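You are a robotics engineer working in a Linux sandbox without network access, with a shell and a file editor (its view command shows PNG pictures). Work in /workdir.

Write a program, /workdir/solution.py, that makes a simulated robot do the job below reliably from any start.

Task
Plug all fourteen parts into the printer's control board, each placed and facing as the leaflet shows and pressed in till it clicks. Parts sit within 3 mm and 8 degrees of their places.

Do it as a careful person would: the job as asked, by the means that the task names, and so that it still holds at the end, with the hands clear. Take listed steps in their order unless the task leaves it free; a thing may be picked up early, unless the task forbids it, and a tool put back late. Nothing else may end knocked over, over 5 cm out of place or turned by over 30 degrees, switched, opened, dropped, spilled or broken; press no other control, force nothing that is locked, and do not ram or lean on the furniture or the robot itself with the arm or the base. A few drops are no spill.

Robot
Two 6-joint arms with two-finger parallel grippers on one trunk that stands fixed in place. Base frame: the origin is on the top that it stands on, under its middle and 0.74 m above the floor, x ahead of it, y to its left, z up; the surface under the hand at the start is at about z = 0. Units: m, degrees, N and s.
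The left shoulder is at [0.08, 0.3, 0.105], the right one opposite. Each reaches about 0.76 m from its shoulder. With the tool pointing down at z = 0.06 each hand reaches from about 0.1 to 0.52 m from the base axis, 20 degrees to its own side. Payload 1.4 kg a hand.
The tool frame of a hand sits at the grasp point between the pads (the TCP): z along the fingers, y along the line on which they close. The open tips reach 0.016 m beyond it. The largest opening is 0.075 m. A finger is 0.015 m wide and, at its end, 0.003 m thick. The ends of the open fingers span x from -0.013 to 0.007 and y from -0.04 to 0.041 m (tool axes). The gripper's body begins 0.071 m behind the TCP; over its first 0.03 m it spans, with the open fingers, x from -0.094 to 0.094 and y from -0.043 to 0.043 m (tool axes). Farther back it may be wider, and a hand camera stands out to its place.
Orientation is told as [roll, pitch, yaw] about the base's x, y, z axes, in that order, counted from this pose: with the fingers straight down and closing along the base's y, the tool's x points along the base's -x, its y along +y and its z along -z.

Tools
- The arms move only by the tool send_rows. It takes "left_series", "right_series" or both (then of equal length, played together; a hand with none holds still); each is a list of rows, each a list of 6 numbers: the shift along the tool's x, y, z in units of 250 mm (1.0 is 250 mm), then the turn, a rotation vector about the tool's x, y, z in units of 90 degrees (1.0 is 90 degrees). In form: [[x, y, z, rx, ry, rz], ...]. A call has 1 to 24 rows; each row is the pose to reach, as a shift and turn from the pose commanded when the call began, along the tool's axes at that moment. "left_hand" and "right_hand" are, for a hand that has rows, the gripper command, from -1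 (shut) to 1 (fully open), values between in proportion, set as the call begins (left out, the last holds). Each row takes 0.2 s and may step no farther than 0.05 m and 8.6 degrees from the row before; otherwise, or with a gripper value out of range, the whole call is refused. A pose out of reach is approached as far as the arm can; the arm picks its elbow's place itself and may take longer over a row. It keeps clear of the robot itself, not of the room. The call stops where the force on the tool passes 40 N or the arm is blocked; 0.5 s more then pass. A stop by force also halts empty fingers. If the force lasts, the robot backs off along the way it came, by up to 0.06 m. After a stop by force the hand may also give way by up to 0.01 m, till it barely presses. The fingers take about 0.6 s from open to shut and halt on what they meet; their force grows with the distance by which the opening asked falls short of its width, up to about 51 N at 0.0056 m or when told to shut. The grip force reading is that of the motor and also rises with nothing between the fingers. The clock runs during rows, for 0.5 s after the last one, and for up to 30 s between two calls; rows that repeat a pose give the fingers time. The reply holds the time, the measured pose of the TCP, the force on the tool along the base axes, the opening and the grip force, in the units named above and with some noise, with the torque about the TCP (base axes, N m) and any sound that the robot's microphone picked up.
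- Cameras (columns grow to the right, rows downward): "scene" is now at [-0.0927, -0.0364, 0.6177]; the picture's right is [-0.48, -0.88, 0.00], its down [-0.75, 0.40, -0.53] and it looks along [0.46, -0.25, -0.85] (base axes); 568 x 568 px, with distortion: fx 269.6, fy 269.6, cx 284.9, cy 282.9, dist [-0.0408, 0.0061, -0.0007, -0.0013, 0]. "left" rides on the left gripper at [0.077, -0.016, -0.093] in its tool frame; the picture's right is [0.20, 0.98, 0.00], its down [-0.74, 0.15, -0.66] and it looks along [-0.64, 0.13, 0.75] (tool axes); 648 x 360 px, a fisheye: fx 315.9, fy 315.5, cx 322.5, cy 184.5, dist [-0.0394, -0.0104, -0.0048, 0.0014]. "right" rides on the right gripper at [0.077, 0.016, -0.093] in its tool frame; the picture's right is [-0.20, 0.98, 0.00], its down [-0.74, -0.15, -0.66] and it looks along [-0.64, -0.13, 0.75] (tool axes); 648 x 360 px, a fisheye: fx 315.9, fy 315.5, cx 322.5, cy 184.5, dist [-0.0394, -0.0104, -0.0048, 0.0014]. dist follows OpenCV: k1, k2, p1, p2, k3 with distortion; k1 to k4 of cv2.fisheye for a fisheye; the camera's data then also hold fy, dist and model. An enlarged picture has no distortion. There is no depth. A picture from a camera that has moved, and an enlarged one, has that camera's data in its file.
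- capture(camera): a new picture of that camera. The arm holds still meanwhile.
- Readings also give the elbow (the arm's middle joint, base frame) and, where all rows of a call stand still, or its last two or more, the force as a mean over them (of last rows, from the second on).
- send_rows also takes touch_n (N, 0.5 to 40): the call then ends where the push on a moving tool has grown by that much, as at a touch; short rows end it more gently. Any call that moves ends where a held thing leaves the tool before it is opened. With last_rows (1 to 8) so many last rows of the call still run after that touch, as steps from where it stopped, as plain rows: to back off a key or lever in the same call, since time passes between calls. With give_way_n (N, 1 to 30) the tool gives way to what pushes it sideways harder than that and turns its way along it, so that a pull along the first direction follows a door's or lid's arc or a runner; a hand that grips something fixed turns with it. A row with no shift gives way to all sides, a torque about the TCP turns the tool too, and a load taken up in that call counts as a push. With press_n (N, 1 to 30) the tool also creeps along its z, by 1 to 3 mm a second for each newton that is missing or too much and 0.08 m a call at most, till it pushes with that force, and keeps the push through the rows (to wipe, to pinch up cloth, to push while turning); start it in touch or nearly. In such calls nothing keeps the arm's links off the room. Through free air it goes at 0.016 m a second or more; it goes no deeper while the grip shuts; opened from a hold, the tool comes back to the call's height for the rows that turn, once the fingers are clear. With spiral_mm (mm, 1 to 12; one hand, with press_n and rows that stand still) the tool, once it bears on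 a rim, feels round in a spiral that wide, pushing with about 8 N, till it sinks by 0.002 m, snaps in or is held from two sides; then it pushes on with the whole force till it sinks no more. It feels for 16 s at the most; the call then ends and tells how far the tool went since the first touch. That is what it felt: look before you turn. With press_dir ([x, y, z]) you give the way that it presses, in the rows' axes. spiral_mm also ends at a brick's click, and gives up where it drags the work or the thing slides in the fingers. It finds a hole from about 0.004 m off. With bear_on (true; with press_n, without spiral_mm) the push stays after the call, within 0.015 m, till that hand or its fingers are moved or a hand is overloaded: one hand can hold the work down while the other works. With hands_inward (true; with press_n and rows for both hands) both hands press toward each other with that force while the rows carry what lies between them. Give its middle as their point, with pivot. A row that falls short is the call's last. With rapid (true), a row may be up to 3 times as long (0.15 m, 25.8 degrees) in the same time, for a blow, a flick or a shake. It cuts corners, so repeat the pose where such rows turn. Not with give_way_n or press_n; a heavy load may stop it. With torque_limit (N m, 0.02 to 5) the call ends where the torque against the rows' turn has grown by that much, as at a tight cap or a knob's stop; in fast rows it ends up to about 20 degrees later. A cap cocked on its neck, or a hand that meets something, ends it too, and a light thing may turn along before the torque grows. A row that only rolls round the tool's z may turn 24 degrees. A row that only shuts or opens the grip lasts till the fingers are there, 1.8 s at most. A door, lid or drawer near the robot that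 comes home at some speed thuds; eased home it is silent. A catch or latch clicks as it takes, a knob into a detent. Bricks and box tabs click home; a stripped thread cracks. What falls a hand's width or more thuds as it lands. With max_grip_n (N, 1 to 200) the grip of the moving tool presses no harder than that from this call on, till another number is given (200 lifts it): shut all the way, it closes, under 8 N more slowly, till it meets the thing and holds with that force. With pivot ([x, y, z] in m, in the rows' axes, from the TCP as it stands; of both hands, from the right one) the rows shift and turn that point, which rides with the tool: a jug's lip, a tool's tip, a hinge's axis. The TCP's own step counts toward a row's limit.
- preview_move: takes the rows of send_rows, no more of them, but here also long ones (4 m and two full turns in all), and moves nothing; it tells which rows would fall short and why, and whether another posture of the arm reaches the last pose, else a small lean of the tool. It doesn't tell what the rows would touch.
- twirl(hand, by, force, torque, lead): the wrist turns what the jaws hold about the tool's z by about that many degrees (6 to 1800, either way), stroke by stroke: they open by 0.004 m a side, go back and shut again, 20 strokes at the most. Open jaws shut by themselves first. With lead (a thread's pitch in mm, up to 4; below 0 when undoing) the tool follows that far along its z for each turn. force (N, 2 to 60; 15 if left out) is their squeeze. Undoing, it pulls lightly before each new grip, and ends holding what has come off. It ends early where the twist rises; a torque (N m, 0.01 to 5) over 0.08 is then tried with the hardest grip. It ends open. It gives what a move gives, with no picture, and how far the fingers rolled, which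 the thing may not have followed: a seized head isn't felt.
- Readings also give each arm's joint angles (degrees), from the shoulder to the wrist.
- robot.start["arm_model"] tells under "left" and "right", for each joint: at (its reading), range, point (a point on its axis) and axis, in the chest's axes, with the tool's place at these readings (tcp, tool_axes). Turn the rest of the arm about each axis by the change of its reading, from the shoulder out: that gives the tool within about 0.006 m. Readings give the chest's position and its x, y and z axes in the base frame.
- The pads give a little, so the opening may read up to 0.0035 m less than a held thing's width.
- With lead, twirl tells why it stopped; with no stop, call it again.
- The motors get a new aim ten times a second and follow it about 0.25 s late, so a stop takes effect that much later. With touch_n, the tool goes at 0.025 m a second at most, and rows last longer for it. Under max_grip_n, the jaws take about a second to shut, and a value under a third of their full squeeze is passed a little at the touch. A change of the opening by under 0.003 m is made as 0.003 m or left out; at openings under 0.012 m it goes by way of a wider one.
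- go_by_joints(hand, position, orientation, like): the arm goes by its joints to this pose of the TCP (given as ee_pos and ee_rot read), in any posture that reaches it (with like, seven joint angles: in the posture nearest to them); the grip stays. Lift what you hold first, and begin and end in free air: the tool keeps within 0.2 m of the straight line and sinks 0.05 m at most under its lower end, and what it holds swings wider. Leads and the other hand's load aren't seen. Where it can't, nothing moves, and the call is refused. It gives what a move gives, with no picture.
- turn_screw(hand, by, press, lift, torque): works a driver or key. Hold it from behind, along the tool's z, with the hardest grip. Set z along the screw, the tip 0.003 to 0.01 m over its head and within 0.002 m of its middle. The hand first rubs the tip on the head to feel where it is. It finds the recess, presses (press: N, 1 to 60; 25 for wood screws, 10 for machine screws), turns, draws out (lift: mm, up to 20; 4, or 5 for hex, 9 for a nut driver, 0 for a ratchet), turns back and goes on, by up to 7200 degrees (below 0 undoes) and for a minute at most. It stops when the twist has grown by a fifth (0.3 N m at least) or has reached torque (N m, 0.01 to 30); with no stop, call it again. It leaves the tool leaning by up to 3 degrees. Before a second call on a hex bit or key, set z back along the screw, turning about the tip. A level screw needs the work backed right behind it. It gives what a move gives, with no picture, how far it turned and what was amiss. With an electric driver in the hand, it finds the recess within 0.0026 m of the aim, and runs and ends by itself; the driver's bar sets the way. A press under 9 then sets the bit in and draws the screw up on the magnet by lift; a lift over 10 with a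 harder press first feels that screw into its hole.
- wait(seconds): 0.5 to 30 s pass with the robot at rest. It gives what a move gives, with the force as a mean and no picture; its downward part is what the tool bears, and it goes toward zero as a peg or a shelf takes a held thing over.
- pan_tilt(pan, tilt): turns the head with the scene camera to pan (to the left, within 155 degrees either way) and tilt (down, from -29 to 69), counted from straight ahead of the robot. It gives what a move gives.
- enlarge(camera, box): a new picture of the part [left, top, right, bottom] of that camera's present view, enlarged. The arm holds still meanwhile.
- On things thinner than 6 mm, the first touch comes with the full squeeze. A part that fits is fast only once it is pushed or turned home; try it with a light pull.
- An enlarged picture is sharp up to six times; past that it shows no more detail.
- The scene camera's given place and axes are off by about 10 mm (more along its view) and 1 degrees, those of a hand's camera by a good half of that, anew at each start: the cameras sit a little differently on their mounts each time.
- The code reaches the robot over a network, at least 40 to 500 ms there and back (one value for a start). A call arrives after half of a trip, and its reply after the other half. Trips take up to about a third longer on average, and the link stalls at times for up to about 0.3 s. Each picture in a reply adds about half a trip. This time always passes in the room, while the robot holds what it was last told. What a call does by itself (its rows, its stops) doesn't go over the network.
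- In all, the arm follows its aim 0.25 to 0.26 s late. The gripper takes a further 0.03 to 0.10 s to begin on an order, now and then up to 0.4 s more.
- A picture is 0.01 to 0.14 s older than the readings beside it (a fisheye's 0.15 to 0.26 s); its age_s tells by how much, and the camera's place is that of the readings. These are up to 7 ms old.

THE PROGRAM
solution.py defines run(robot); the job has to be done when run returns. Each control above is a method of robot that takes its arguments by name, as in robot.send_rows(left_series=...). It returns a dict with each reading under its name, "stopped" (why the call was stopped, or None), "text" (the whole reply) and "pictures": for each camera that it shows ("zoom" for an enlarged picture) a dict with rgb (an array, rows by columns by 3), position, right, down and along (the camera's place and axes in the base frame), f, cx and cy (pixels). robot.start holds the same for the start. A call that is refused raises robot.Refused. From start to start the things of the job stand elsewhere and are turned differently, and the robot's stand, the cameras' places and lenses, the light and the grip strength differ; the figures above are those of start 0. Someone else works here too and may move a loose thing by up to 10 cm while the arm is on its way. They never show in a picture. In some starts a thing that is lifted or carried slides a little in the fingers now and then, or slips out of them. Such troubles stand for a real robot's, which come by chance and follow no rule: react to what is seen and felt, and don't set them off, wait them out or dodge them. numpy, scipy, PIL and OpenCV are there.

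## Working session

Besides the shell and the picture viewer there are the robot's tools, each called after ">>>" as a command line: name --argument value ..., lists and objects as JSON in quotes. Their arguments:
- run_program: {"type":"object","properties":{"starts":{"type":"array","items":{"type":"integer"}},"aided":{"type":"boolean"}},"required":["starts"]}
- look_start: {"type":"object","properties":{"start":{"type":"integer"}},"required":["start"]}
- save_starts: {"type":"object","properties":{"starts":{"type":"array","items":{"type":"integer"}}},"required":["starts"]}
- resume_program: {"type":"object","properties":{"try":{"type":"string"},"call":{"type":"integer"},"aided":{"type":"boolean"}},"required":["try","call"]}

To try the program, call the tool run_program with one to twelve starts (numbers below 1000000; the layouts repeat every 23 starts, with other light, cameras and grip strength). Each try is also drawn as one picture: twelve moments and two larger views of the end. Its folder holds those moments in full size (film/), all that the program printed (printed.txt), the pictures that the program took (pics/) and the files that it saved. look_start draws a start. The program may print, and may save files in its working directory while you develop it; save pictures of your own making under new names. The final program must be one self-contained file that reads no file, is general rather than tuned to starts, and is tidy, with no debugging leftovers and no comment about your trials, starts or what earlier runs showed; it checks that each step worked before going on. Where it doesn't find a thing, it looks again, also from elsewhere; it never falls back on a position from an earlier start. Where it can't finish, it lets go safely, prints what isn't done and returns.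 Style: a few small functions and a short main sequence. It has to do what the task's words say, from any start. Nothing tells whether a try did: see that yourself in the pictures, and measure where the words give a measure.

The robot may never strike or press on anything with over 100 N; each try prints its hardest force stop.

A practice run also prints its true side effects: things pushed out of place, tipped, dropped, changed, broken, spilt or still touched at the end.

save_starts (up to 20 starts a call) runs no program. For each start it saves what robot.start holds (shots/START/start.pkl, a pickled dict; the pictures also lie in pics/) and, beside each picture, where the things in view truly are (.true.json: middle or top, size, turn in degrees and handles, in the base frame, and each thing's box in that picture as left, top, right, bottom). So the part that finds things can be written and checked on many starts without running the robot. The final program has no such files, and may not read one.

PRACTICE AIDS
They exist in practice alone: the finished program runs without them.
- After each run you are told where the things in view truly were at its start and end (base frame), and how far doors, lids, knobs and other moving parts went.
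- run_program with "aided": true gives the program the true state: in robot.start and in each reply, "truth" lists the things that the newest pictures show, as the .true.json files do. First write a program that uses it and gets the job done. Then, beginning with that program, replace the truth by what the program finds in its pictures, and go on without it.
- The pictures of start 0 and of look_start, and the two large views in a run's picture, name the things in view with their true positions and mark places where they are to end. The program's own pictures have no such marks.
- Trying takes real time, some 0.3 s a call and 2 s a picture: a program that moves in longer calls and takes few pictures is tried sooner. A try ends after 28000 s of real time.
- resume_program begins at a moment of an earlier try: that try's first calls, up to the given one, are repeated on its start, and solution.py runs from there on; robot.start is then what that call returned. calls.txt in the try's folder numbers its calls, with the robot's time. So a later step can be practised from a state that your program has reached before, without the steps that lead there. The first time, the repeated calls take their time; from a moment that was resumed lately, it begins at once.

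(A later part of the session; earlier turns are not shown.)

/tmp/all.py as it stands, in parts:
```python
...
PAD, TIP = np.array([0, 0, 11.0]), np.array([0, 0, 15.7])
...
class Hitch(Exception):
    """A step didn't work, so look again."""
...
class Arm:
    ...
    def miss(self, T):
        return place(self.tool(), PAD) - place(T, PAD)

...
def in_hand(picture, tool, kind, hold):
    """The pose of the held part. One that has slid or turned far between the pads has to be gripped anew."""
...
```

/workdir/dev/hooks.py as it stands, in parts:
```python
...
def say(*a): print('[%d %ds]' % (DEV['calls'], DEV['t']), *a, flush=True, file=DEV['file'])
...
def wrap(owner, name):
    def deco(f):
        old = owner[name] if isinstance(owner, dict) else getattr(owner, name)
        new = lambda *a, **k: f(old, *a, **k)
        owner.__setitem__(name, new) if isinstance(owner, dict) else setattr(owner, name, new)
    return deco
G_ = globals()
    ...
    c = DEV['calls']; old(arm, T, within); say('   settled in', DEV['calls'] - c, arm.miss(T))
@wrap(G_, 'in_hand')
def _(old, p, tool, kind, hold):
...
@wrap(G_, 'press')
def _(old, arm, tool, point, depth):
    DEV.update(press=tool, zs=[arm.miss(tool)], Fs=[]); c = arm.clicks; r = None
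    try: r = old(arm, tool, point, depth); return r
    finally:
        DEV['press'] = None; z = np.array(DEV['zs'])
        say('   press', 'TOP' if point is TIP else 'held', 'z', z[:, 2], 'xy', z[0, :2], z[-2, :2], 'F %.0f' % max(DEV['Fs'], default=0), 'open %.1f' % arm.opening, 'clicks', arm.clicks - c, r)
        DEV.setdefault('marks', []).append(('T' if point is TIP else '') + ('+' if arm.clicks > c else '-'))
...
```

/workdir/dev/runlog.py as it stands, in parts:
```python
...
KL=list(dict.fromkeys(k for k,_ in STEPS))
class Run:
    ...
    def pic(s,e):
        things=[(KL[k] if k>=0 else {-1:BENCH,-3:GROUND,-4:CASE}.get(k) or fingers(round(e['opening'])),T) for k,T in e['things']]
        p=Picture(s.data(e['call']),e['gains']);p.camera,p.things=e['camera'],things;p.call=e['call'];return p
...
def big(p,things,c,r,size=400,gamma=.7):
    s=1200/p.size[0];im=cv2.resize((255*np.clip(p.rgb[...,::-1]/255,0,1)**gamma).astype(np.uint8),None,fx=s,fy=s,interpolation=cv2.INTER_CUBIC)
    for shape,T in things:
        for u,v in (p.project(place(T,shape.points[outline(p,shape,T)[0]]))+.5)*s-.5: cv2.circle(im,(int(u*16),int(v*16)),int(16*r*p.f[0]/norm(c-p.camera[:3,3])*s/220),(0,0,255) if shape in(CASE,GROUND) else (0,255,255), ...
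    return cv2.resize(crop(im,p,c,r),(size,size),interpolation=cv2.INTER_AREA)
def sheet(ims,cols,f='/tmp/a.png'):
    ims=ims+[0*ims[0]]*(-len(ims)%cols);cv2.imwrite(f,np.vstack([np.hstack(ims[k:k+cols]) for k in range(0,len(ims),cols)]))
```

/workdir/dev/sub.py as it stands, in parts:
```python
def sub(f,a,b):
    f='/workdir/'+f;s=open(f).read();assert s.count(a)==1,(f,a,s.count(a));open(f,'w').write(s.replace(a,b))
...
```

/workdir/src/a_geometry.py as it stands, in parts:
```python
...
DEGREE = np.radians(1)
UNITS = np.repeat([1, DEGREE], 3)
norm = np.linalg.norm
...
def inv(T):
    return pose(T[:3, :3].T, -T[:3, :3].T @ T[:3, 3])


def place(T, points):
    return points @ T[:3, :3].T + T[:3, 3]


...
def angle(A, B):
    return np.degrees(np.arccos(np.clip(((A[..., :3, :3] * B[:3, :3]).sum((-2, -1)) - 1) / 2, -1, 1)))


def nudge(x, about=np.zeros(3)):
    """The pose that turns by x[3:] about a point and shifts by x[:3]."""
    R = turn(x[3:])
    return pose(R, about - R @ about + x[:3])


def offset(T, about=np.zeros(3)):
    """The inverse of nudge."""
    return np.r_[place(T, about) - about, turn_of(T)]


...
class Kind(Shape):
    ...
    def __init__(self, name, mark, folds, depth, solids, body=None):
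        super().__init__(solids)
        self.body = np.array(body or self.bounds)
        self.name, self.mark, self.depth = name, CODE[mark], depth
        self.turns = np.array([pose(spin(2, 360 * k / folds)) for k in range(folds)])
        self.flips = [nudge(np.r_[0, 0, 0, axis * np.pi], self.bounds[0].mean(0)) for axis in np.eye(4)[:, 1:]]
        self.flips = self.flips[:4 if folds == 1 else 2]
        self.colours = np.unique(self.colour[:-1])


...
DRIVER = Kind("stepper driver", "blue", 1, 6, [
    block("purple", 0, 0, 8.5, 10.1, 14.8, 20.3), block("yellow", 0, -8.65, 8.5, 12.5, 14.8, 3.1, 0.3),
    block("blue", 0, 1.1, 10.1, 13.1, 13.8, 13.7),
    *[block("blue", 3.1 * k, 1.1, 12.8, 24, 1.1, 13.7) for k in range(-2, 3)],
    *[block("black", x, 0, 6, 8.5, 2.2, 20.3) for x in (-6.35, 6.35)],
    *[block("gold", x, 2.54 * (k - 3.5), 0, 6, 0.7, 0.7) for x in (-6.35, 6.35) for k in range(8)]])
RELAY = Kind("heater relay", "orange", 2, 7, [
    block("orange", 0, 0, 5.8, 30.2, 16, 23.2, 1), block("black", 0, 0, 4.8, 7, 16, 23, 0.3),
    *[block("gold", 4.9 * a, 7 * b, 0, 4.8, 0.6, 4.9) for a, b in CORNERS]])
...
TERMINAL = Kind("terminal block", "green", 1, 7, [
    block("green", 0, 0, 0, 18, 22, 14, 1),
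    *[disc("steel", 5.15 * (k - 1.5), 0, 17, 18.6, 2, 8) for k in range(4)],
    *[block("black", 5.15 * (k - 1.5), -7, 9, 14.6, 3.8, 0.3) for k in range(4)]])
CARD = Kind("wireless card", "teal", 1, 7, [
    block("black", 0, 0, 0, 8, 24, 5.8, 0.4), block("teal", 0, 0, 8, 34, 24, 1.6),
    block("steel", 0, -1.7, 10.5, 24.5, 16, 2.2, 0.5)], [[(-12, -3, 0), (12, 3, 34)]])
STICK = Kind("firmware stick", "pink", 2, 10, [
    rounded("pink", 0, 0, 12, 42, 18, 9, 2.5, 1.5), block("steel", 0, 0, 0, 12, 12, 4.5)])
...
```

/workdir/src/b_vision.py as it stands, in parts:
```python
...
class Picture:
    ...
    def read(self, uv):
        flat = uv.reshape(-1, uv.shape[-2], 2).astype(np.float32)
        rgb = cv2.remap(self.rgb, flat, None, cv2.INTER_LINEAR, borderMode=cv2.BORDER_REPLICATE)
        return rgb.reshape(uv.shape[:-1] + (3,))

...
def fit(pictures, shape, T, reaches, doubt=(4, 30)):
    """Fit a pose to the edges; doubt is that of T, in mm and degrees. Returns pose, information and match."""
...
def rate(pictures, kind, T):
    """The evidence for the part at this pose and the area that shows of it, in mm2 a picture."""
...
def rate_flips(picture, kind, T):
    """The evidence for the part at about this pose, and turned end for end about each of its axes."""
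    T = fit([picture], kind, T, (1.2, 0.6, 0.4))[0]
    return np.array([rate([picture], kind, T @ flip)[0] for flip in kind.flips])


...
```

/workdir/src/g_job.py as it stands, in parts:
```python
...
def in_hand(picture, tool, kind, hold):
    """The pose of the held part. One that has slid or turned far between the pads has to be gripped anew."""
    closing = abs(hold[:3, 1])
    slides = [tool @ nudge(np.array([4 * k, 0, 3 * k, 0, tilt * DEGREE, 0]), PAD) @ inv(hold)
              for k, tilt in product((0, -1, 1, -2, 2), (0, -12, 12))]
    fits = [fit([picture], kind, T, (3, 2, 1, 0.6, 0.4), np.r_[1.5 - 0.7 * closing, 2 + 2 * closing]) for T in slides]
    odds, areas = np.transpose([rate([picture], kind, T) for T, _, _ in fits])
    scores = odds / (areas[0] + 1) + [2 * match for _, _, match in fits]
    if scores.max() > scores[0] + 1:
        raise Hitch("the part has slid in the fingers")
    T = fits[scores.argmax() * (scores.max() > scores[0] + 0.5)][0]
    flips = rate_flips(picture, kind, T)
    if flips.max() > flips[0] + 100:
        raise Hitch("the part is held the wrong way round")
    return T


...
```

```bash
cd /workdir/dev && python3 - <<'E'
s=open('hooks.py').read()
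s=s.replace("def _(old, arm, tool, point, depth):","def _(old, arm, tool, point):").replace("r = old(arm, tool, point, depth); return r","r = old(arm, tool, point); return r")
s=s.replace("""@wrap(G_, 'in_hand')""","""@wrap(Arm, 'dip')
def _(old, arm, T):
    try: old(arm, T)
    finally: say('   dip miss', arm.miss(T))
@wrap(G_, 'in_hand')""")
open('hooks.py','w').write(s)
E
cat p1.py; echo ------; cat m3.py; echo ------; cat lib.py; echo -----; cat runlog.py; cat tr.sh; cat sub.py
```

```text
from lib import *
import sys
class R: pass
FIX=[(BENCH,np.eye(4))]
def layout(s,rng):
    th={}
    for c in ('scene','right','left'):
        for t in json.load(open(f'../shots/{s}/pics/000_{c}.true.json'))['things']: th[t['name'],tuple(t['centre'])]=t
    th=list(th.values());o=np.array([t for t in th if t['name']=='wireless card'][0]['centre'])*1000*[1,1,0]-[10,-170,0]
    K={k.name.split()[0]:k for k,_ in STEPS};K['heater']=RELAY;parts=[]
    for t in th:
        k=K.get(t['name'].split()[0])
        if k is None: continue
        c=np.array(t['centre'])*1000-o
        if t['tilt']==0 and k in(CARD,STICK,FAN): Rm=spin(2,-90)
        else: Rm=spin(2,rng.uniform(0,360))@spin(1 if k in(DRIVER,RELAY) else 0,rng.choice([-1,1])*t['tilt'])
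        T=pose(Rm,c-Rm@k.centre)
        if k not in(CARD,STICK,FAN): T[2,3]-=Room(o,FIX).above(T,k.points,0)
        parts.append((k,T))
    return o,parts
def settle_pose(room,k,G):
    R=G[:3,:3];a=abs(R[2]).argmax();v=R[:,a]*np.sign(R[2,a])
    if a==2 and k in HOLDERS and R[2,2]>0: return G
    T=nudge(np.r_[0,0,0,unit(np.cross(v,UP))*np.arccos(min(1,v[2]))],place(G,k.centre))@G;T[2,3]-=room.above(T,k.points,0);return T
if __name__=='__main__':
  for s in map(int,sys.argv[1:]):
    rng=np.random.default_rng(s);o,parts=layout(s,rng);r=R();r.start=pickle.load(open(f'../shots/{s}/start.pkl','rb'));arm=Arm(r,'right',o);done=[];out=[];t0=time.time()
    for k,seat in STEPS:
        c=[i for i,p in enumerate(parts) if p[0] is k]
        if not c: continue
        T=parts.pop(c[0])[1];room=Room(o,FIX+parts+done);txt=k.name.split()[0][:4]+'@%d'%norm((T[:3,3]-arm.foot[:3,3])[:2])
        if len(arm.views(room,place(T,k.centre),60)[0])==0: txt+=' NOVIEW'
        for n in range(5):
            try: m=Planner(arm,room,k,T,seat,np.zeros(432)).next_move()
            except Hitch: txt+=' NONE';break
            lean=lambda X:round(np.degrees(np.arccos(min(1,-X[2,2]))))
            txt+=' %s%s%d/%d'%('P' if m.plugs else 'U' if m.goal[2,2]>.8 else 'L','xyz'[abs(m.hold[:3,1]).argmax()],lean(m.tool),lean(m.goal@m.hold))+('' if m.plugs else 't%d'%round(np.degrees(np.arccos(abs(m.goal[2,:3]).max()))))
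            if m.plugs: txt+='z%.0f'%place(m.hold,np.array([0,0,15.7]))[2];break
            T=settle_pose(room,k,m.goal)
        done.append((k,seat));out.append(txt)
    out=[t for t in out if len(t.split())>4 or 'NO' in t or '-v' in os.environ.get('V','')];print(s,round(time.time()-t0),'|'.join(out))
------
from runlog import *
from collections import defaultdict
rows=defaultdict(list)
for n in (0,2,4,5,7,9):
    r=Run(f'019_start{n}')
    for e in r.log:
        if e['what']!='hand': continue
        p=r.pic(e['pictures'][0]);K=KL[e['kind']];hold=e['hold'];closing=abs(hold[:3,1]);N=e['tool']@inv(hold)
        T,_,m=fit([p],K,N,(3,2,1,.6,.4),np.r_[1.5-.7*closing,2+2*closing]);o,a=rate([p],K,T)
        d=offset(inv(e['tool'])@T@hold,PAD)/UNITS
        rows[K.name].append((m,o/(a+1),norm(d[[0,2]]),d[4],n,p.call))
for k,v in rows.items():
    v=np.array(v);print(k,len(v),'median',np.median(v[:,:4],0),'max shift %.1f tilt %.1f'%(v[:,2].max(),abs(v[:,3]).max()))
    for row in v[np.argsort(v[:,0])[:6]]: print('    ',row)
------
import os,glob,pickle,time,json
os.environ['OMP_NUM_THREADS']='1';os.environ['OPENBLAS_NUM_THREADS']='1'
exec(compile(''.join(open(f).read() for f in sorted(glob.glob('/workdir/src/[a-y]_*.py'))),'/tmp/all.py','exec'))
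open('/tmp/all.py','w').write(''.join(open(f).read() for f in sorted(glob.glob('/workdir/src/[a-y]_*.py'))))
from mont import mont
np.set_printoptions(precision=2,suppress=True,linewidth=180)
def draw(p,things,scale=1,col=(0,255,255),gamma=.75):
    im=cv2.resize((255*np.clip(p.rgb[...,::-1]/255,0,1)**gamma).astype(np.uint8),None,fx=scale,fy=scale,interpolation=cv2.INTER_CUBIC)
    for shape,T in things:
        for u,v in (p.project(place(T,shape.points[outline(p,shape,T)[0]]))+.5)*scale-.5: cv2.circle(im,(int(u*16),int(v*16)),int(16*max(.6,len(im)/450)),col,-1,cv2.LINE_AA,4)
    return im
-----
from lib import *
KL=list(dict.fromkeys(k for k,_ in STEPS))
class Run:
    def __init__(s,name):
        s.dir=glob.glob(f'/workdir/runs/{name}*')[0] if '_' not in name else f'/workdir/runs/{name}'
        s.log=pickle.load(open(s.dir+'/log.pkl','rb'))
        calls=[int(l.split()[0]) for l in open(s.dir+'/calls.txt') if l.split()[-1] in('capture','enlarge')]
        files=sorted((f for f in glob.glob(s.dir+'/pics/*.png') if not os.path.basename(f).startswith('000_')),key=lambda f:int(os.path.basename(f).split('_')[0]))
        s.files=dict(zip(calls[len(calls)-len(files):],files))
    def data(s,call):
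        f=s.files[call];d=json.load(open(f[:-3]+'json'));d['rgb']=cv2.imread(f)[...,::-1];return d
    def pic(s,e):
        things=[(KL[k] if k>=0 else {-1:BENCH,-3:GROUND,-4:CASE}.get(k) or fingers(round(e['opening'])),T) for k,T in e['things']]
        p=Picture(s.data(e['call']),e['gains']);p.camera,p.things=e['camera'],things;p.call=e['call'];return p
    def entries(s,what,kind=None):
        return [dict(e,pictures=[s.pic(p) for p in e['pictures']]) for e in s.log if e['what']==what and (kind is None or KL[e['kind']] is kind)]
def crop(im,p,c,r):
    u,v=p.project(c);h=int(r*p.f[0]/norm(c-p.camera[:3,3]));s=len(im)/p.size[0];return cv2.getRectSubPix(im,(int(2*h*s),)*2,(float(u*s),float(v*s)))
def big(p,things,c,r,size=400,gamma=.7):
    s=1200/p.size[0];im=cv2.resize((255*np.clip(p.rgb[...,::-1]/255,0,1)**gamma).astype(np.uint8),None,fx=s,fy=s,interpolation=cv2.INTER_CUBIC)
    for shape,T in things:
        for u,v in (p.project(place(T,shape.points[outline(p,shape,T)[0]]))+.5)*s-.5: cv2.circle(im,(int(u*16),int(v*16)),int(16*r*p.f[0]/norm(c-p.camera[:3,3])*s/220),(0,0,255) if shape in(CASE,GROUND) else (0,255,255),-1,cv2.LINE_AA,4)
    return cv2.resize(crop(im,p,c,r),(size,size),interpolation=cv2.INTER_AREA)
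def sheet(ims,cols,f='/tmp/a.png'):
    ims=ims+[0*ims[0]]*(-len(ims)%cols);cv2.imwrite(f,np.vstack([np.hstack(ims[k:k+cols]) for k in range(0,len(ims),cols)]))
#!/bin/bash
# tr.sh RUN FROM TO [pattern]
awk -v a=$2 -v b=$3 '{n=substr($1,2)+0; if(n>=a&&n<=b) print}' /workdir/runs/$1/trace.txt | grep -E "${4:-.}" | sed -E 's/^\[([0-9]+) [0-9]+s\] */\1 /; s/\[ +/[/g; s/ +/ /g; s/ \]/]/g; s/(-?)0\.( |\])/0\2/g' | cut -c1-${W:-150}
def sub(f,a,b):
    f='/workdir/'+f;s=open(f).read();assert s.count(a)==1,(f,a,s.count(a));open(f,'w').write(s.replace(a,b))
A,B,C,D,E,F,G,H=['src/'+n+'.py' for n in 'a_geometry b_vision c_room d_arm e_plan f_look g_job h_main'.split()]
```

```bash
cd /workdir/dev && sed -i 's/np.zeros(432))/[])/' p1.py && cat > m5.py <<'E'
from runlog import *
import sys
for n in map(int,sys.argv[1:]):
    r=Run(f'019_start{n}');t0=time.time();c=0
    for e in r.log:
        if e['what']!='hand': continue
        p=r.pic(e['pictures'][0]);K=KL[e['kind']];hold=e['hold'];c+=1
        try:
            T=in_hand(p,e['tool'],K,hold);d=offset(inv(e['tool'])@T@hold,PAD)/UNITS;d0=offset(inv(e['T'])@T,K.centre)/UNITS
            if norm(d0[:3])>.5 or norm(d0[3:])>2: print(n,p.call,K.name,'now',d,'vs old',d0)
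        except Hitch as h: print(n,p.call,K.name,'HITCH',h)
    print(n,c,'entries',round(time.time()-t0),'s',flush=True)
E
(python3 m5.py 0 2 4 > /tmp/o1.txt 2>&1 &) ; python3 m5.py 5 7 9 > /tmp/o2.txt 2>&1; sleep 20; cat /tmp/o1.txt /tmp/o2.txt
```

```text
0 1424 firmware stick now [ 1.13 -0.04 -0.08 -0.28  0.38 -0.19] vs old [-0.03 -0.06  0.92 -1.54  0.38  0.04]
0 1494 firmware stick now [-1.    0.06 -0.68  0.41  0.78 -0.17] vs old [ 0.05  0.45  0.35 -2.58  0.31 -0.05]
0 1594 blue fuse HITCH the part has slid in the fingers
0 21 entries 37 s
2 262 stepper driver HITCH the part has slid in the fingers
2 275 stepper driver HITCH the part has slid in the fingers
2 285 stepper driver HITCH the part has slid in the fingers
2 683 board fan now [-2.28  0.71 -1.4  -0.52 -0.67  0.1 ] vs old [ 0.06  0.45  0.83 -0.7   2.38 -1.14]
2 21 entries 42 s
4 818 firmware stick now [ 0.19 -0.68 -0.12  0.53 -0.2  -0.04] vs old [-0.    0.19  0.56 -1.64  0.2  -0.05]
4 867 firmware stick now [-0.58 -0.12  1.35  0.01  0.8  -0.09] vs old [-0.4  -2.66  0.04 -1.28  0.27 -0.12]
4 889 firmware stick now [-1.1  -0.58 -0.95 -0.33 -0.72  0.1 ] vs old [ 0.07  0.22  0.55 -1.69  0.33 -0.02]
4 19 entries 34 s
5 577 blue fuse HITCH the part has slid in the fingers
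5 589 blue fuse HITCH the part has slid in the fingers
5 676 yellow fuse HITCH the part has slid in the fingers
5 689 yellow fuse HITCH the part has slid in the fingers
5 702 yellow fuse HITCH the part has slid in the fingers
5 1263 firmware stick now [-0.59  0.34 -0.03  0.21 -0.57  0.35] vs old [ 0.03  0.15  0.74 -1.82  0.57 -0.15]
5 33 entries 55 s
7 151 stepper driver HITCH the part has slid in the fingers
7 1084 firmware stick now [ 1.78  0.39  1.24 -0.26  0.49 -0.81] vs old [-0.31 -0.28  0.37 -3.52 -0.21  0.46]
7 1213 firmware stick now [-1.22  0.66 -1.19 -0.28 -0.25  0.03] vs old [-0.06 -0.    0.83 -1.7   0.15 -0.06]
7 22 entries 39 s
9 783 firmware stick now [ 0.61  0.19 -0.36 -0.43  0.56  0.  ] vs old [-0.05 -0.08  0.95 -1.5   0.23  0.02]
9 813 firmware stick now [ 2.67  0.7   1.68 -0.24  3.08  0.01] vs old [-0.28 -4.35  0.88  8.94 -0.3   0.15]
9 835 firmware stick now [ 0.03  0.49  0.02 -0.24 -0.22 -0.82] vs old [-0.01  0.06  0.8  -1.67  0.48  0.19]
9 881 firmware stick now [-1.49  0.61 -0.08 -0.34 -1.73  0.41] vs old [-0.14 -0.55  0.09 -0.72 -0.13  0.06]
9 903 firmware stick now [ 1.18  0.5  -0.23 -0.19  2.62 -0.06] vs old [-0.11 -0.63 -0.43 -0.78 -0.09 -0.04]
9 922 firmware stick now [-0.47  0.53  0.18 -0.23  0.31  0.24] vs old [ 0.47  0.02  0.35  0.23  2.99 -0.57]
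9 23 entries 39 s
```

```bash
cd /workdir/dev && cat > m6.py <<'E'
from runlog import *
import sys
ims=[]
for n,calls in ((0,[1594]),(5,[577,589,676,689,702]),(2,[262]),(7,[151,443])):
    r=Run(f'019_start{n}')
    for e in r.log:
        if e['what']!='hand' or e['pictures'][0]['call'] not in calls: continue
        p=r.pic(e['pictures'][0]);kind=KL[e['kind']];hold=e['hold'];tool=e['tool']
        closing = abs(hold[:3, 1])
        hyp=list(product((0, -1, 1, -2, 2), (0, -12, 12)))
        slides = [tool @ nudge(np.array([4 * k, 0, 3 * k, 0, tilt * DEGREE, 0]), PAD) @ inv(hold) for k, tilt in hyp]
        fits = [fit([p], kind, T, (3, 2, 1, 0.6, 0.4), np.r_[1.5 - 0.7 * closing, 2 + 2 * closing]) for T in slides]
        odds, areas = np.transpose([rate([p], kind, T) for T, _, _ in fits])
        scores = odds / (areas[0] + 1) + [2 * match for _, _, match in fits]
        b=scores.argmax();print(n,p.call,kind.name,'s0 %.2f (m %.2f a %.0f) best %.2f (m %.2f a %.0f)'%(scores[0],fits[0][2],areas[0],scores[b],fits[b][2],areas[b]),hyp[b],offset(inv(tool)@fits[b][0]@hold,PAD)/UNITS)
        c=place(fits[0][0],kind.centre)
        ims+=[big(p,[(kind,fits[0][0])],c,28,260),big(p,[(kind,fits[b][0])],c,28,260)]
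sheet(ims,6)
E
python3 m6.py; W=170 ./tr.sh 019_start5 560 710 'plan|hand|press|HITCH|wiggle|look'
```

```text
0 1594 blue fuse s0 -0.51 (m 0.16 a 155) best 3.02 (m 0.35 a 169) (1, 0) [ 3.73 -0.16  2.35  0.07 -2.02 -0.21]
5 577 blue fuse s0 0.47 (m 0.21 a 280) best 1.77 (m 0.57 a 275) (-1, 0) [-3.02  0.35 -1.29 -0.1  -1.65 -0.  ]
5 589 blue fuse s0 0.15 (m 0.16 a 286) best 2.43 (m 0.73 a 283) (-1, 0) [-3.24  0.31 -1.55  0.02 -0.43 -0.1 ]
5 676 yellow fuse s0 1.26 (m 0.15 a 277) best 3.50 (m 0.73 a 277) (-1, 0) [-3.14  0.26 -1.57 -0.02 -0.99  0.12]
5 689 yellow fuse s0 1.06 (m 0.10 a 280) best 3.23 (m 0.65 a 278) (-1, 0) [-3.23  0.27 -1.7  -0.08  0.43 -0.16]
5 702 yellow fuse s0 1.63 (m 0.21 a 279) best 3.00 (m 0.60 a 277) (-1, 0) [-3.29  0.24 -2.04  0.06  1.42 -0.34]
2 262 stepper driver s0 -1.12 (m 0.06 a 315) best 1.91 (m 0.33 a 262) (-1, 12) [-6.73  1.72 -3.62  0.65 12.63  1.1 ]
7 151 stepper driver s0 -0.73 (m 0.06 a 339) best 2.33 (m 0.34 a 283) (-1, 0) [-5.88  1.19 -3.34  0.51  1.45  0.18]
7 443 heater relay s0 0.88 (m 0.24 a 560) best 0.88 (m 0.24 a 560) (0, 0) [ 1.2   0.31  1.84  0.22  0.83 -0.44]
568 look blue fuse odds 655 per 2.3 at [-25.5 253.6 10.8] moved [-0.5 -6.4 0] up [0.0, -1.0, 0.0] turned 0 rested [0 -0.1 0.2]
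568 plan 0s right UP x lean 35 45 pad [0 -4.9 12.9] width 19.0 open 33.0 to [14.4 170 10] q [71. 31. 12. 74. -27. -45.]
577 in hand [-2.3 0.4 -1.6 0.2 -8.3 -0.2] odds 160 per 0.6
583 wiggle 2.5 [-2. -1.8 6.] -> [-2.4 -1.9 5.4] turn [-0.6 0.3 0.2]
584 wiggle 3.5 [-2.4 -1.9 5.4] -> [-2.1 -2.4 4.9] turn [-0.5 0.1 0.2]
585 wiggle 4.5 [-2.1 -2.4 4.9] -> [-2.8 -2. 4.8] turn [-0.9 0.3 1.4]
589 in hand [-2.5 0.2 -1.8 0.2 -8.3 0] odds 271 per 1.0
602 look blue fuse odds 541 per 2.2 at [20.5 171.6 19.8] moved [4.5 1.6 0.5] up [-0.02, -0.51, 0.86] turned 21 rested [0 0 0]
602 plan 0s right PLUG x lean 21 10 pad [0 2.4 12.9] width 19.0 open 28.0 to [-1.5 42.5 23.5] q [20 30 5. 78. 6. 16.]
609 HITCH the fingers didn't get the part
620 look blue fuse odds 471 per 2.2 at [19.5 171.9 19.2] moved [-1. 0.3 -0.6] up [0.01, -0.42, 0.91] turned 6 rested [0 0 0]
620 plan 0s right PLUG x lean 20 5 pad [0 -3.6 16.2] width 19.0 open 33.0 to [-2.2 41.9 23.5] q [21. 28. 7. 78. 5. 18.]
628 in hand [0.3 0.1 0.2 0.2 -0.2 0.1] odds 385 per 1.7
632 wiggle 2.5 [-1.9 0.2 6.1] -> [-1.8 0.1 6.] turn [-0.1 0.5 0.4]
633 wiggle 3.5 [-1.8 0.1 6.] -> [-1.5 -0.3 6.1] turn [0.1 0.1 0.3]
634 wiggle 4.5 [-1.5 -0.3 6.1] -> [1.5 -0.3 4.5] turn [0.1 -0.4 0.1]
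639 press held z [4.5 4.3 3.4 2. -1.5 -0.9] xy [1.5 -0.3] [1.4 -0.1] F 20 open 18.0 clicks 1 True
645 look blue fuse odds 245 per 1.3 at [-2.1 42.4 33.3] moved [-0.4 0 0.3] up [0.0, -0.0, 1.0] turned 1 rested [-0.1 0.1 0.2]
650 look yellow fuse odds 664 per 2.3 at [112. -48.6 10.7] moved [7.4 -5.3 -7.5] up [0.0, -1.0, 0.0] turned 90 rested [0.7 -0.7 -1.5]
650 plan 0s right LAY x lean 0 0 pad [0 -3. 6.4] width 19.0 open 33.0 to [-20.3 251.8 10.8] q [-22. 16. 21. 57. -2. 107.]
667 look yellow fuse odds 645 per 2.3 at [-26.5 255.7 10.8] moved [-1.5 -4.3 0] up [0.0, -1.0, -0.0] turned 1 rested [-0.2 -0.7 1.3]
667 plan 0s right UP x lean 40 45 pad [0 -5.4 13.9] width 19.0 open 33.0 to [14.7 170 9.9] q [72. 35. 8. 78. -29. -41.]
676 in hand [-2.2 0.1 -1.1 0.2 -9.7 0] odds 555 per 1.9
683 wiggle 2.5 [-0.2 -1.4 5.4] -> [-0.5 -0.8 5.2] turn [-0.5 -0.4 0.4]
684 wiggle 3.5 [-0.5 -0.8 5.2] -> [0 -1.1 5.2] turn [-0.3 -0.8 0.1]
685 wiggle 4.5 [0 -1.1 5.2] -> [0.9 -1.1 5.3] turn [-0.4 -0.5 0.1]
689 in hand [-2.4 0.2 -1.4 0.4 -10.1 -0.3] odds 543 per 1.9
696 wiggle 2.5 [-1. -0.6 6.] -> [-1. -1.5 5.8] turn [-0.1 0.1 0.8]
697 wiggle 3.5 [-1. -1.5 5.8] -> [-0.7 -1.2 5.5] turn [-0.3 0 0.1]
698 wiggle 4.5 [-0.7 -1.2 5.5] -> [0.1 -0.6 5.6] turn [-0.1 0 0.1]
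702 in hand [-2.4 -0.1 -1.6 0.2 -11.4 -0.3] odds 496 per 1.7
707 wiggle 2.5 [1.6 0.5 5.] -> [1.3 1. 4.7] turn [0 -0.7 0.4]
708 wiggle 3.5 [1.3 1. 4.7] -> [3.7 1.8 2.] turn [0.3 -0.5 0.2]
```

View /tmp/a.png

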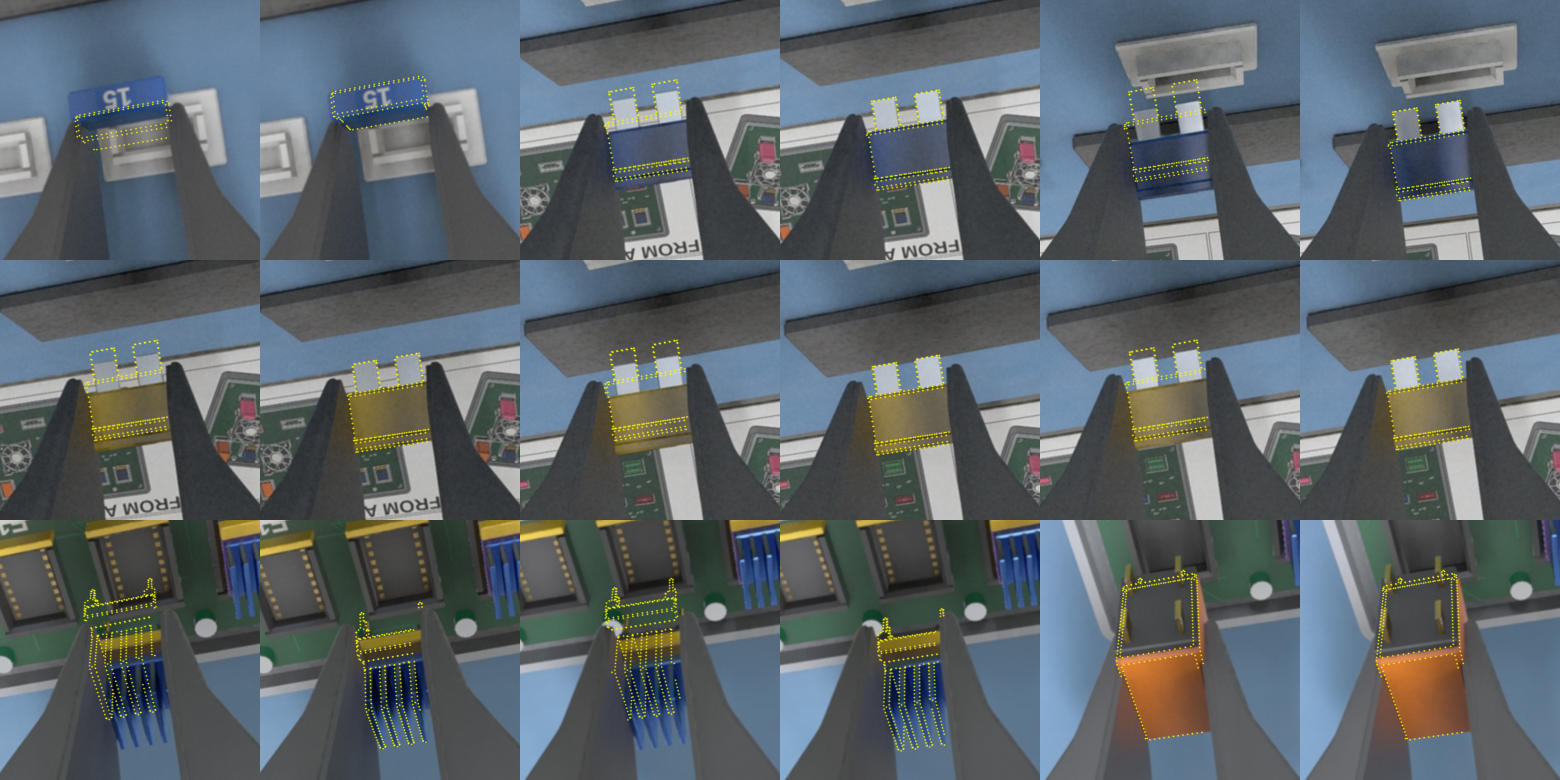

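```bash
cd /workdir/dev && W=190 ./tr.sh 019_start7 405 500 'plan|hand|press|HITCH|wiggle|look|fingers|text'; cat > m7.py <<'E'
from runlog import *
r=Run('019_start7');ims=[]
for e in r.log:
    if e['what']=='hand' and e['pictures'][0]['call']==443:
        p=r.pic(e['pictures'][0]);K=RELAY;N=e['tool']@inv(e['hold']);print(rate_flips(p,K,N),N)
        c=place(N,K.centre);ims+=[big(p,[],c,35,350),big(p,[(K,N)],c,35,350),big(p,[(K,N@K.flips[1])],c,35,350)]
    if e['what']=='look' and 410<e['pictures'][0]['call']<443:
        for pp in e['pictures']:
            p=r.pic(pp);ims.append(big(p,[(RELAY,e['T'])],place(e['T'],RELAY.centre),35,350));print(p.call,rate_flips(p,RELAY,e['T']))
sheet(ims,4)
E
python3 m7.py
```

```text
408 fingers 0 -> 15.3 miss [0.3 0.5 -0.1] shift [-0.1 0 0.1] F [-1.3, -1.0, 0.6]
412 in hand [-0.4 0.6 -0.3 0.4 -0.3 0.4] odds 1507 per 2.7
419 wiggle 2.5 [-1.8 0.3 5.6] -> [-1.7 0.3 5.2] turn [0 0.2 -0.2]
420 wiggle 3.5 [-1.7 0.3 5.2] -> [-1.6 0 5.3] turn [-0.1 0.2 -0.1]
421 wiggle 4.5 [-1.6 0 5.3] -> [-2.2 -0.5 5.4] turn [-0.3 0.3 0.1]
428 press held z [5.4 5.2 4.9 4.6 4. 2.5 0.4 5.7] xy [-2.2 -0.5] [-4.1 0.9] F 31 open 15.0 clicks 0 True
429 fingers 30 -> 30.0 miss [-1.8 0.3 5.6] shift [-0.4 0.2 0.3] F [0.2, 0.6, 0.1]
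435 look heater relay odds 1616 per 2.7 at [55.3 -81.1 41.1] moved [12.5 -0.1 2.5] up [-0.04, -0.7, 0.71] turned 45 rested [0 0 0]
435 plan 0s right PLUG x lean 45 0 pad [0 3. 20.1] width 16.0 open 30.0 to [42.9 -80.9 23.5] q [-38. -23. 58. 17. 24. -31.]
440 fingers 0 -> 15.1 miss [0.7 0.3 1.2] shift [-0.1 -0.2 1.1] F [1.6, -1.6, 0.3]
443 in hand [1.2 0.3 1.8 0.2 0.8 -0.4] odds 226 per 0.4
453 press held z [0.3 -2.2 -2.9 -3.2 -3.3 -3.7 -6. -2.] xy [-0.4 0.6] [-0.1 0.7] F 27 open 15.0 clicks 0 True
454 fingers 30 -> 30.0 miss [-0.4 0.6 0.3] shift [-0.9 0.3 0.4] F [-1.6, 1.9, -2.0]
459 look heater relay odds 1220 per 1.8 at [40.3 -81.5 39.6] moved [-2.6 -0.6 1.] up [-0.0, 0.96, -0.27] turned 106 rested [0 0 0]
459 plan 1s right LAY x lean 1 15 pad [0 -1.6 9.3] width 16.0 open 30.0 to [-51.9 -212.4 19.6] q [-25. 11. 20 60 -1. -26.]
464 fingers 0 -> 15.0 miss [-0.5 -0.6 0.1] shift [0.3 0.1 0.1] F [0.4, 0.5, -1.4]
471 fingers 30 -> 30.0 miss [-0.6 0.7 3.1] shift [0.8 -2.3 0.3] F [1.5, -1.0, 0.3]
477 look heater relay odds 1424 per 2.2 at [-67.1 -220.5 19.6] moved [-2.1 -0.5 0] up [-0.0, 1.0, 0.0] turned 1 rested [0 -0.1 -0.2]
477 plan 1s right UP x lean 40 45 pad [0 -0.4 10.9] width 16.0 open 30.0 to [-185. -239.7 0.8] q [-89. 30 16. 66. 34. 54.]
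482 fingers 0 -> 15.1 miss [0.5 0.8 -0.4] shift [0.2 0.1 0.1] F [0.1, 1.0, 0.0]
488 fingers 30 -> 30.1 miss [-0.6 -2.3 1.6] shift [-0.1 -0.1 0.1] F [-0.5, -2.0, -2.1]
494 look heater relay odds 1547 per 2.7 at [-186. -242.3 15.1] moved [-1. -1.3 -0.8] up [0.0, -0.0, 1.0] turned 5 rested [0 0.1 0.2]
494 plan 1s right PLUG y lean 0 0 pad [3. 0 17.1] width 23.2 open 37.2 to [42.3 -81.5 23.5] q [-95. 8. 27. 54. -1. 83.]
499 fingers 0 -> 22.0 miss [0.1 0.4 1.] shift [0 0 0] F [0.2, 2.2, 0.0]
432 [1321.68 -170.62]
435 [1902.25  822.91]
[ 228.57 -806.47] [[ -0.    -1.    -0.01  44.91]
 [  1.    -0.     0.01 -81.14]
 [ -0.01  -0.01   1.    60.69]
 [  0.     0.     0.     1.  ]]
```

View /tmp/a.png

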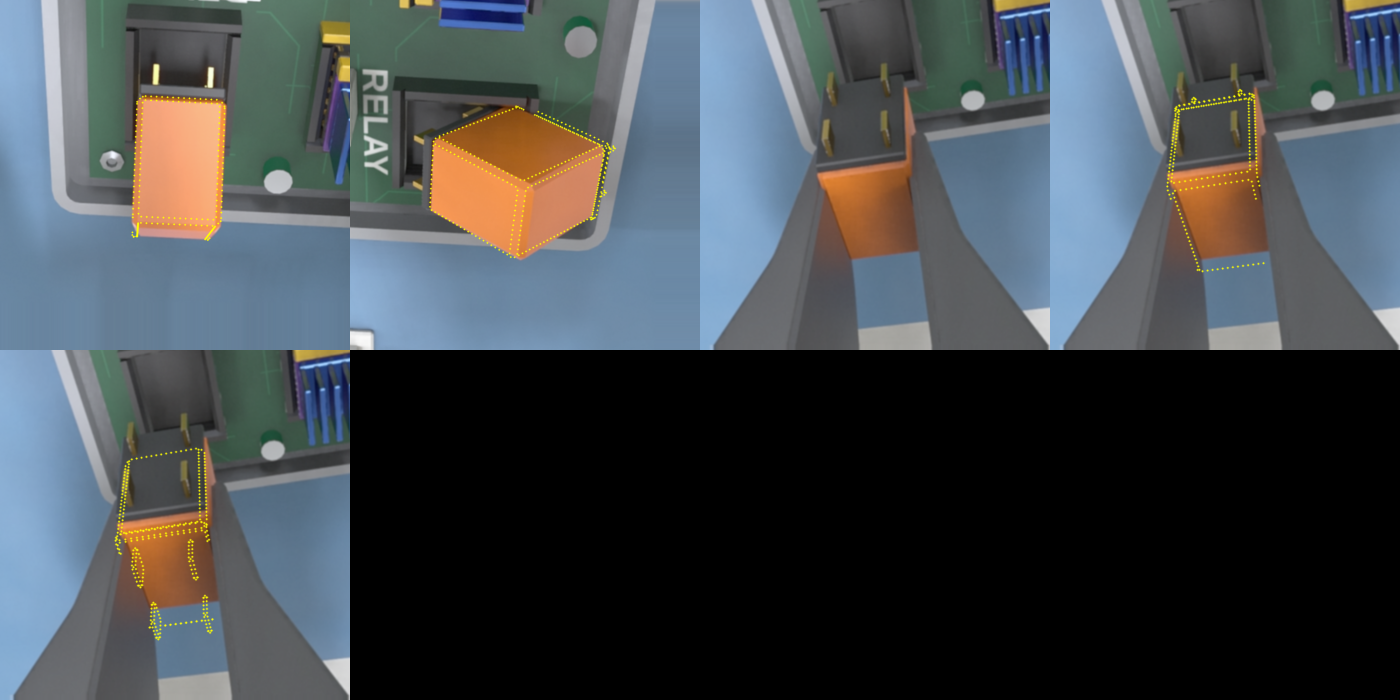

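```bash
cd /workdir/dev && python3 - <<'E'
from sub import *
sub(A,'''        self.flips = [nudge(np.r_[0, 0, 0, axis * np.pi], self.bounds[0].mean(0)) for axis in np.eye(4)[:, 1:]]
        self.flips = self.flips[:4 if folds == 1 else 2]
''','''        flips = np.eye(4)[:, 1:] * 180 if folds == 1 else np.outer((0, 90, 180, 270), (1, 0, 0))
        self.flips = [nudge(np.r_[0, 0, 0, flip * DEGREE], self.bounds[0].mean(0)) for flip in flips]
''')
sub(B,'''and turned end for end about each of its axes."""''','''and turned in the ways that leave its outline much the same."""''')
sub(G,'''    if scores.max() > scores[0] + 1:
        raise Hitch("the part has slid in the fingers")
    T = fits[scores.argmax() * (scores.max() > scores[0] + 0.5)][0]
''','''    T = fits[scores.argmax() * (scores.max() > scores[0] + 0.5)][0]
    if norm(offset(inv(tool) @ T @ hold, PAD)[:3]) > 5.5 or angle(T @ hold, tool) > 12:
        raise Hitch("the part has slid in the fingers")
''')
E
cat > m8.py <<'E'
from runlog import *
import sys
for n in map(int,sys.argv[1:]):
    r=Run(f'019_start{n}');low=[]
    for e in r.log:
        if e['what']!='look': continue
        K=KL[e['kind']]
        if K in (DRIVER,TERMINAL,CARD): continue
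        ps=[r.pic(p) for p in e['pictures']]
        o,a=rate(ps,K,e['T'])
        if o<max(60,a/4): continue
        f=sum(rate_flips(p,K,e['T']) for p in ps);lead=f[0]-f[1:].max()
        if lead<150: print(n,ps[0].call,K.name,f.round(),e['T'][2,:3])
        low.append(lead)
    print(n,len(low),'median lead',np.median(low),flush=True)
E
(python3 m8.py 0 2 4 > /tmp/o1.txt 2>&1; python3 m5.py 0 2 4 | grep -v stick >> /tmp/o1.txt 2>&1) & python3 m8.py 5 7 9 > /tmp/o2.txt 2>&1; python3 m5.py 5 7 9 | grep -v stick >> /tmp/o2.txt; wait; cat /tmp/o1.txt /tmp/o2.txt
```

```text
0 54 median lead 487.2424677371978
2 19 median lead 431.01886190176015
4 23 median lead 435.3559366345405
0 1594 blue fuse now [ 3.73 -0.16  2.35  0.07 -2.02 -0.21] vs old [-0.17  1.15  3.8  -0.56 -0.25  0.08]
0 21 entries 39 s
2 262 stepper driver HITCH the part has slid in the fingers
2 275 stepper driver HITCH the part has slid in the fingers
2 285 stepper driver HITCH the part has slid in the fingers
2 683 board fan now [-2.28  0.71 -1.4  -0.52 -0.67  0.1 ] vs old [ 0.06  0.45  0.83 -0.7   2.38 -1.14]
2 21 entries 43 s
4 19 entries 35 s
5 460 red fuse [726. 778. 731. 576.] [-0.14  0.88 -0.45]
5 29 median lead 479.98840060830116
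7 432 heater relay [3224. 3174.  652. 2215.] [-0.04 -0.7   0.71]
7 885 board fan [3575. 5673. 3467. 6575.] [ 0.19 -0.91  0.37]
7 894 board fan [3566. 4397. 3416. 5220.] [-0.2  -0.77 -0.61]
7 1129 firmware stick [2102. -674. 2221. -809.] [1. 0. 0.]
7 1145 firmware stick [1005. -829.  959. -742.] [ 0.9  -0.42 -0.08]
7 1162 firmware stick [2006. -499. 1970. -597.] [1. 0. 0.]
7 1178 firmware stick [2009. -832. 1898. -914.] [ 1.  0. -0.]
7 38 median lead 391.92395418435325
9 27 median lead 473.4669401049614
5 577 blue fuse now [-3.02  0.35 -1.29 -0.1  -1.65 -0.  ] vs old [-0.02  0.31 -0.22 -6.63  0.29  0.13]
5 589 blue fuse now [-3.24  0.31 -1.55  0.02 -0.43 -0.1 ] vs old [-0.09  0.2  -0.28 -7.85  0.03  0.21]
5 676 yellow fuse now [-3.14  0.26 -1.57 -0.02 -0.99  0.12] vs old [-0.16 -0.34  0.15 -8.7   0.19  0.1 ]
5 689 yellow fuse now [-3.23  0.27 -1.7  -0.08  0.43 -0.16] vs old [ -0.14  -0.49  -0.19 -10.53   0.46   0.26]
5 702 yellow fuse now [-3.29  0.24 -2.04  0.06  1.42 -0.34] vs old [ -0.37  -0.75  -0.15 -12.82   0.06   0.14]
5 33 entries 59 s
7 151 stepper driver HITCH the part has slid in the fingers
7 443 heater relay HITCH the part is held the wrong way round
7 22 entries 43 s
9 23 entries 41 s
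```

```bash
cd /workdir/dev && W=190 ./tr.sh 019_start7 1075 1230 'plan|hand|press|HITCH|look|text'; grep -ho 'look [a-z ]*odds [0-9]*.*lead.*' ../runs/019_*/trace.txt | sed -E 's/look ([a-z ]*) odds ([0-9]+).*lead ([0-9]+) in ([0-9])/\1 \2 \3 \4/' | awk '{k=$1; if($4<200) printf "%s:%s/%s/%s ", substr(k,1,4),$3,$4,$5}'; cat > m7.py <<'E'
from runlog import *
r=Run('019_start7');ims=[]
for e in r.log:
    if e['what']=='look' and 1120<e['pictures'][0]['call']<1190:
        for pp in e['pictures']:
            p=r.pic(pp);ims.append(big(p,[(STICK,e['T'])],place(e['T'],STICK.centre),40,330));print(p.call,rate_flips(p,STICK,e['T']))
sheet(ims,4)
E
python3 m7.py
```

```text
1076 look firmware stick odds 1053 per 2.4 at [-43.4 -170 30.3] moved [1.6 0 -0.6] up [0.03, 0.07, 1.0] turned 5 rested [0 0 0]
1076 plan 0s right PLUG x lean 0 0 pad [0 0 20] width 18.0 open 32.8 to [-45.8 -71.8 23.5] q [-48. 9. 24. 57. 0 -47.]
1084 in hand [1.4 0.1 1.6 -0.5 -3. -0.3] odds 1344 per 2.5
1098 press held z [7.3 7.1 6.8 6.5 5.2 3.5 2.9 7.4] xy [-0.8 0.1] [-2.3 1.5] F 33 open 16.9 clicks 0 True
1104 HITCH the part isn't there
1104 look firmware stick odds -697 per -2.4 at [-47.4 -86.7 56.7] moved [-1.6 -15. 12.2] up [-0.43, -0.32, -0.85] turned 164 rested [0 0 0]
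1115 look firmware stick odds 1069 per 2.1 at [-16.9 -97.5 32.5] moved [1.3 -7. -10] up [-1.0, 0.0, 0.0] turned 103 rested [-0.7 -0.4 1.9]
1115 plan 0s right LAY z lean 5 5 pad [1. -0.1 21.] width 42.0 open 56.0 to [-185. -261. 9.] q [-45. -3. 36. 55. -5. 54.]
1131 look firmware stick odds 1036 per 2.1 at [-187.1 -225.9 9.] moved [-2.1 14.1 0] up [1.0, 0.0, 0.0] turned 180 rested [0 0 -0.1]
1131 plan 0s right LAY y lean 0 0 pad [-3. 0 18.] width 9.0 open 23.0 to [-166.8 -230.5 9.] q [-88. 14. 23. 53. -1. 1.]
1148 look firmware stick odds 479 per 1.0 at [-186.4 -217.4 15.8] moved [-1.4 2.6 6.8] up [0.9, -0.42, -0.08] turned 26 rested [0 0 0]
1148 plan 0s right LAY y lean 25 0 pad [-3. 0 24.] width 9.0 open 23.0 to [-185. -261. 9.] q [-72. -10 52. 27. -14. -49.]
1164 look firmware stick odds 942 per 1.8 at [-184.8 -229.4 9.] moved [0.2 10.6 0] up [1.0, 0.0, 0.0] turned 179 rested [0.4 -0.6 -1.5]
1164 plan 0s right LAY y lean 5 5 pad [-3.3 0 18.3] width 9.0 open 23.0 to [-46.8 -209.5 17.] q [-87. 10 27. 47. -1. 2.]
1181 look firmware stick odds 981 per 2.0 at [-67.5 -219.3 17.] moved [-2.5 0.7 0] up [1.0, 0.0, -0.0] turned 0 rested [0 -0.1 -0.1]
1181 plan 0s right UP y lean 45 40 pad [7.8 0 16.1] width 9.0 open 23.0 to [15. 269.6 10.4] q [-90 33. 13. 70 37. 50]
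1191 in hand [0.5 0.4 0.6 -0.2 -0.5 0.5] odds 128 per 0.5
1204 look firmware stick odds 1084 per 2.5 at [14.1 267.3 30.9] moved [-0.9 -4.1 -0.4] up [-0.0, -0.0, 1.0] turned 5 rested [0 -0.1 0.5]
1204 plan 0s right PLUG x lean 0 0 pad [0 0 20] width 18.0 open 32.0 to [-46.4 -71.8 23.5] q [40 17. 15. 59. 1. 39.]
1213 in hand [-1.3 0.6 -0.4 -0.1 -2. 0] odds 1281 per 2.4
1222 text: ['heard: snap']
1223 press held z [5. 4.4 2.8 1.7 0.8 -3.2 -1.7] xy [0.6 -0.7] [1.2 -0.2] F 22 open 16.9 clicks 1 True
1230 look firmware stick odds 899 per 2.3 at [-45.8 -72. 43.2] moved [0.7 -0.8 -1.3] up [0.01, 0.0, 1.0] turned 2 rested [0 0 0]
term:949/42/2 term:1030/115/2 term:1109/103/2 term:1122/97/2 term:1102/93/2 term:1149/96/2 term:1133/99/2 term:1158/101/2 term:1143/94/2 term:1119/95/2 term:1153/107/2 term:1097/71/3 term:1189/84/3 term:1249/62/2 term:611/108/2 term:824/54/3 term:1200/72/2 term:1025/100/2 term:1209/95/2 term:931/198/2 term:591/96/2 term:1151/68/2 term:1124/87/2 term:613/131/2 term:1144/122/2 term:1213/96/3 term:579/89/2 term:1233/53/2 term:1129/91/2 term:779/169/2 term:1289/48/2 term:1225/92/3 term:625/72/2 term:1261/55/2 term:1250/52/2 term:646/117/2 term:1029/59/2 term:1175/61/2 term:669/169/2 term:1016/116/2 term:713/181/2 term:664/193/2 term:1263/59/2 term:1256/36/2 term:688/181/2 term:621/74/2 1129 [1338.46   51.32 1337.98  -89.12]
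1131 [ 763.49 -725.39  882.66 -719.68]
1145 [  65.08 -733.11   29.29 -603.02]
1148 [ 940.18  -95.95  930.   -139.22]
1162 [ 728.38 -631.    685.89 -601.21]
1164 [1277.6   132.41 1284.02    4.29]
1178 [ 734.95 -782.85  696.94 -796.19]
1181 [1274.47  -49.44 1201.06 -118.1 ]
```

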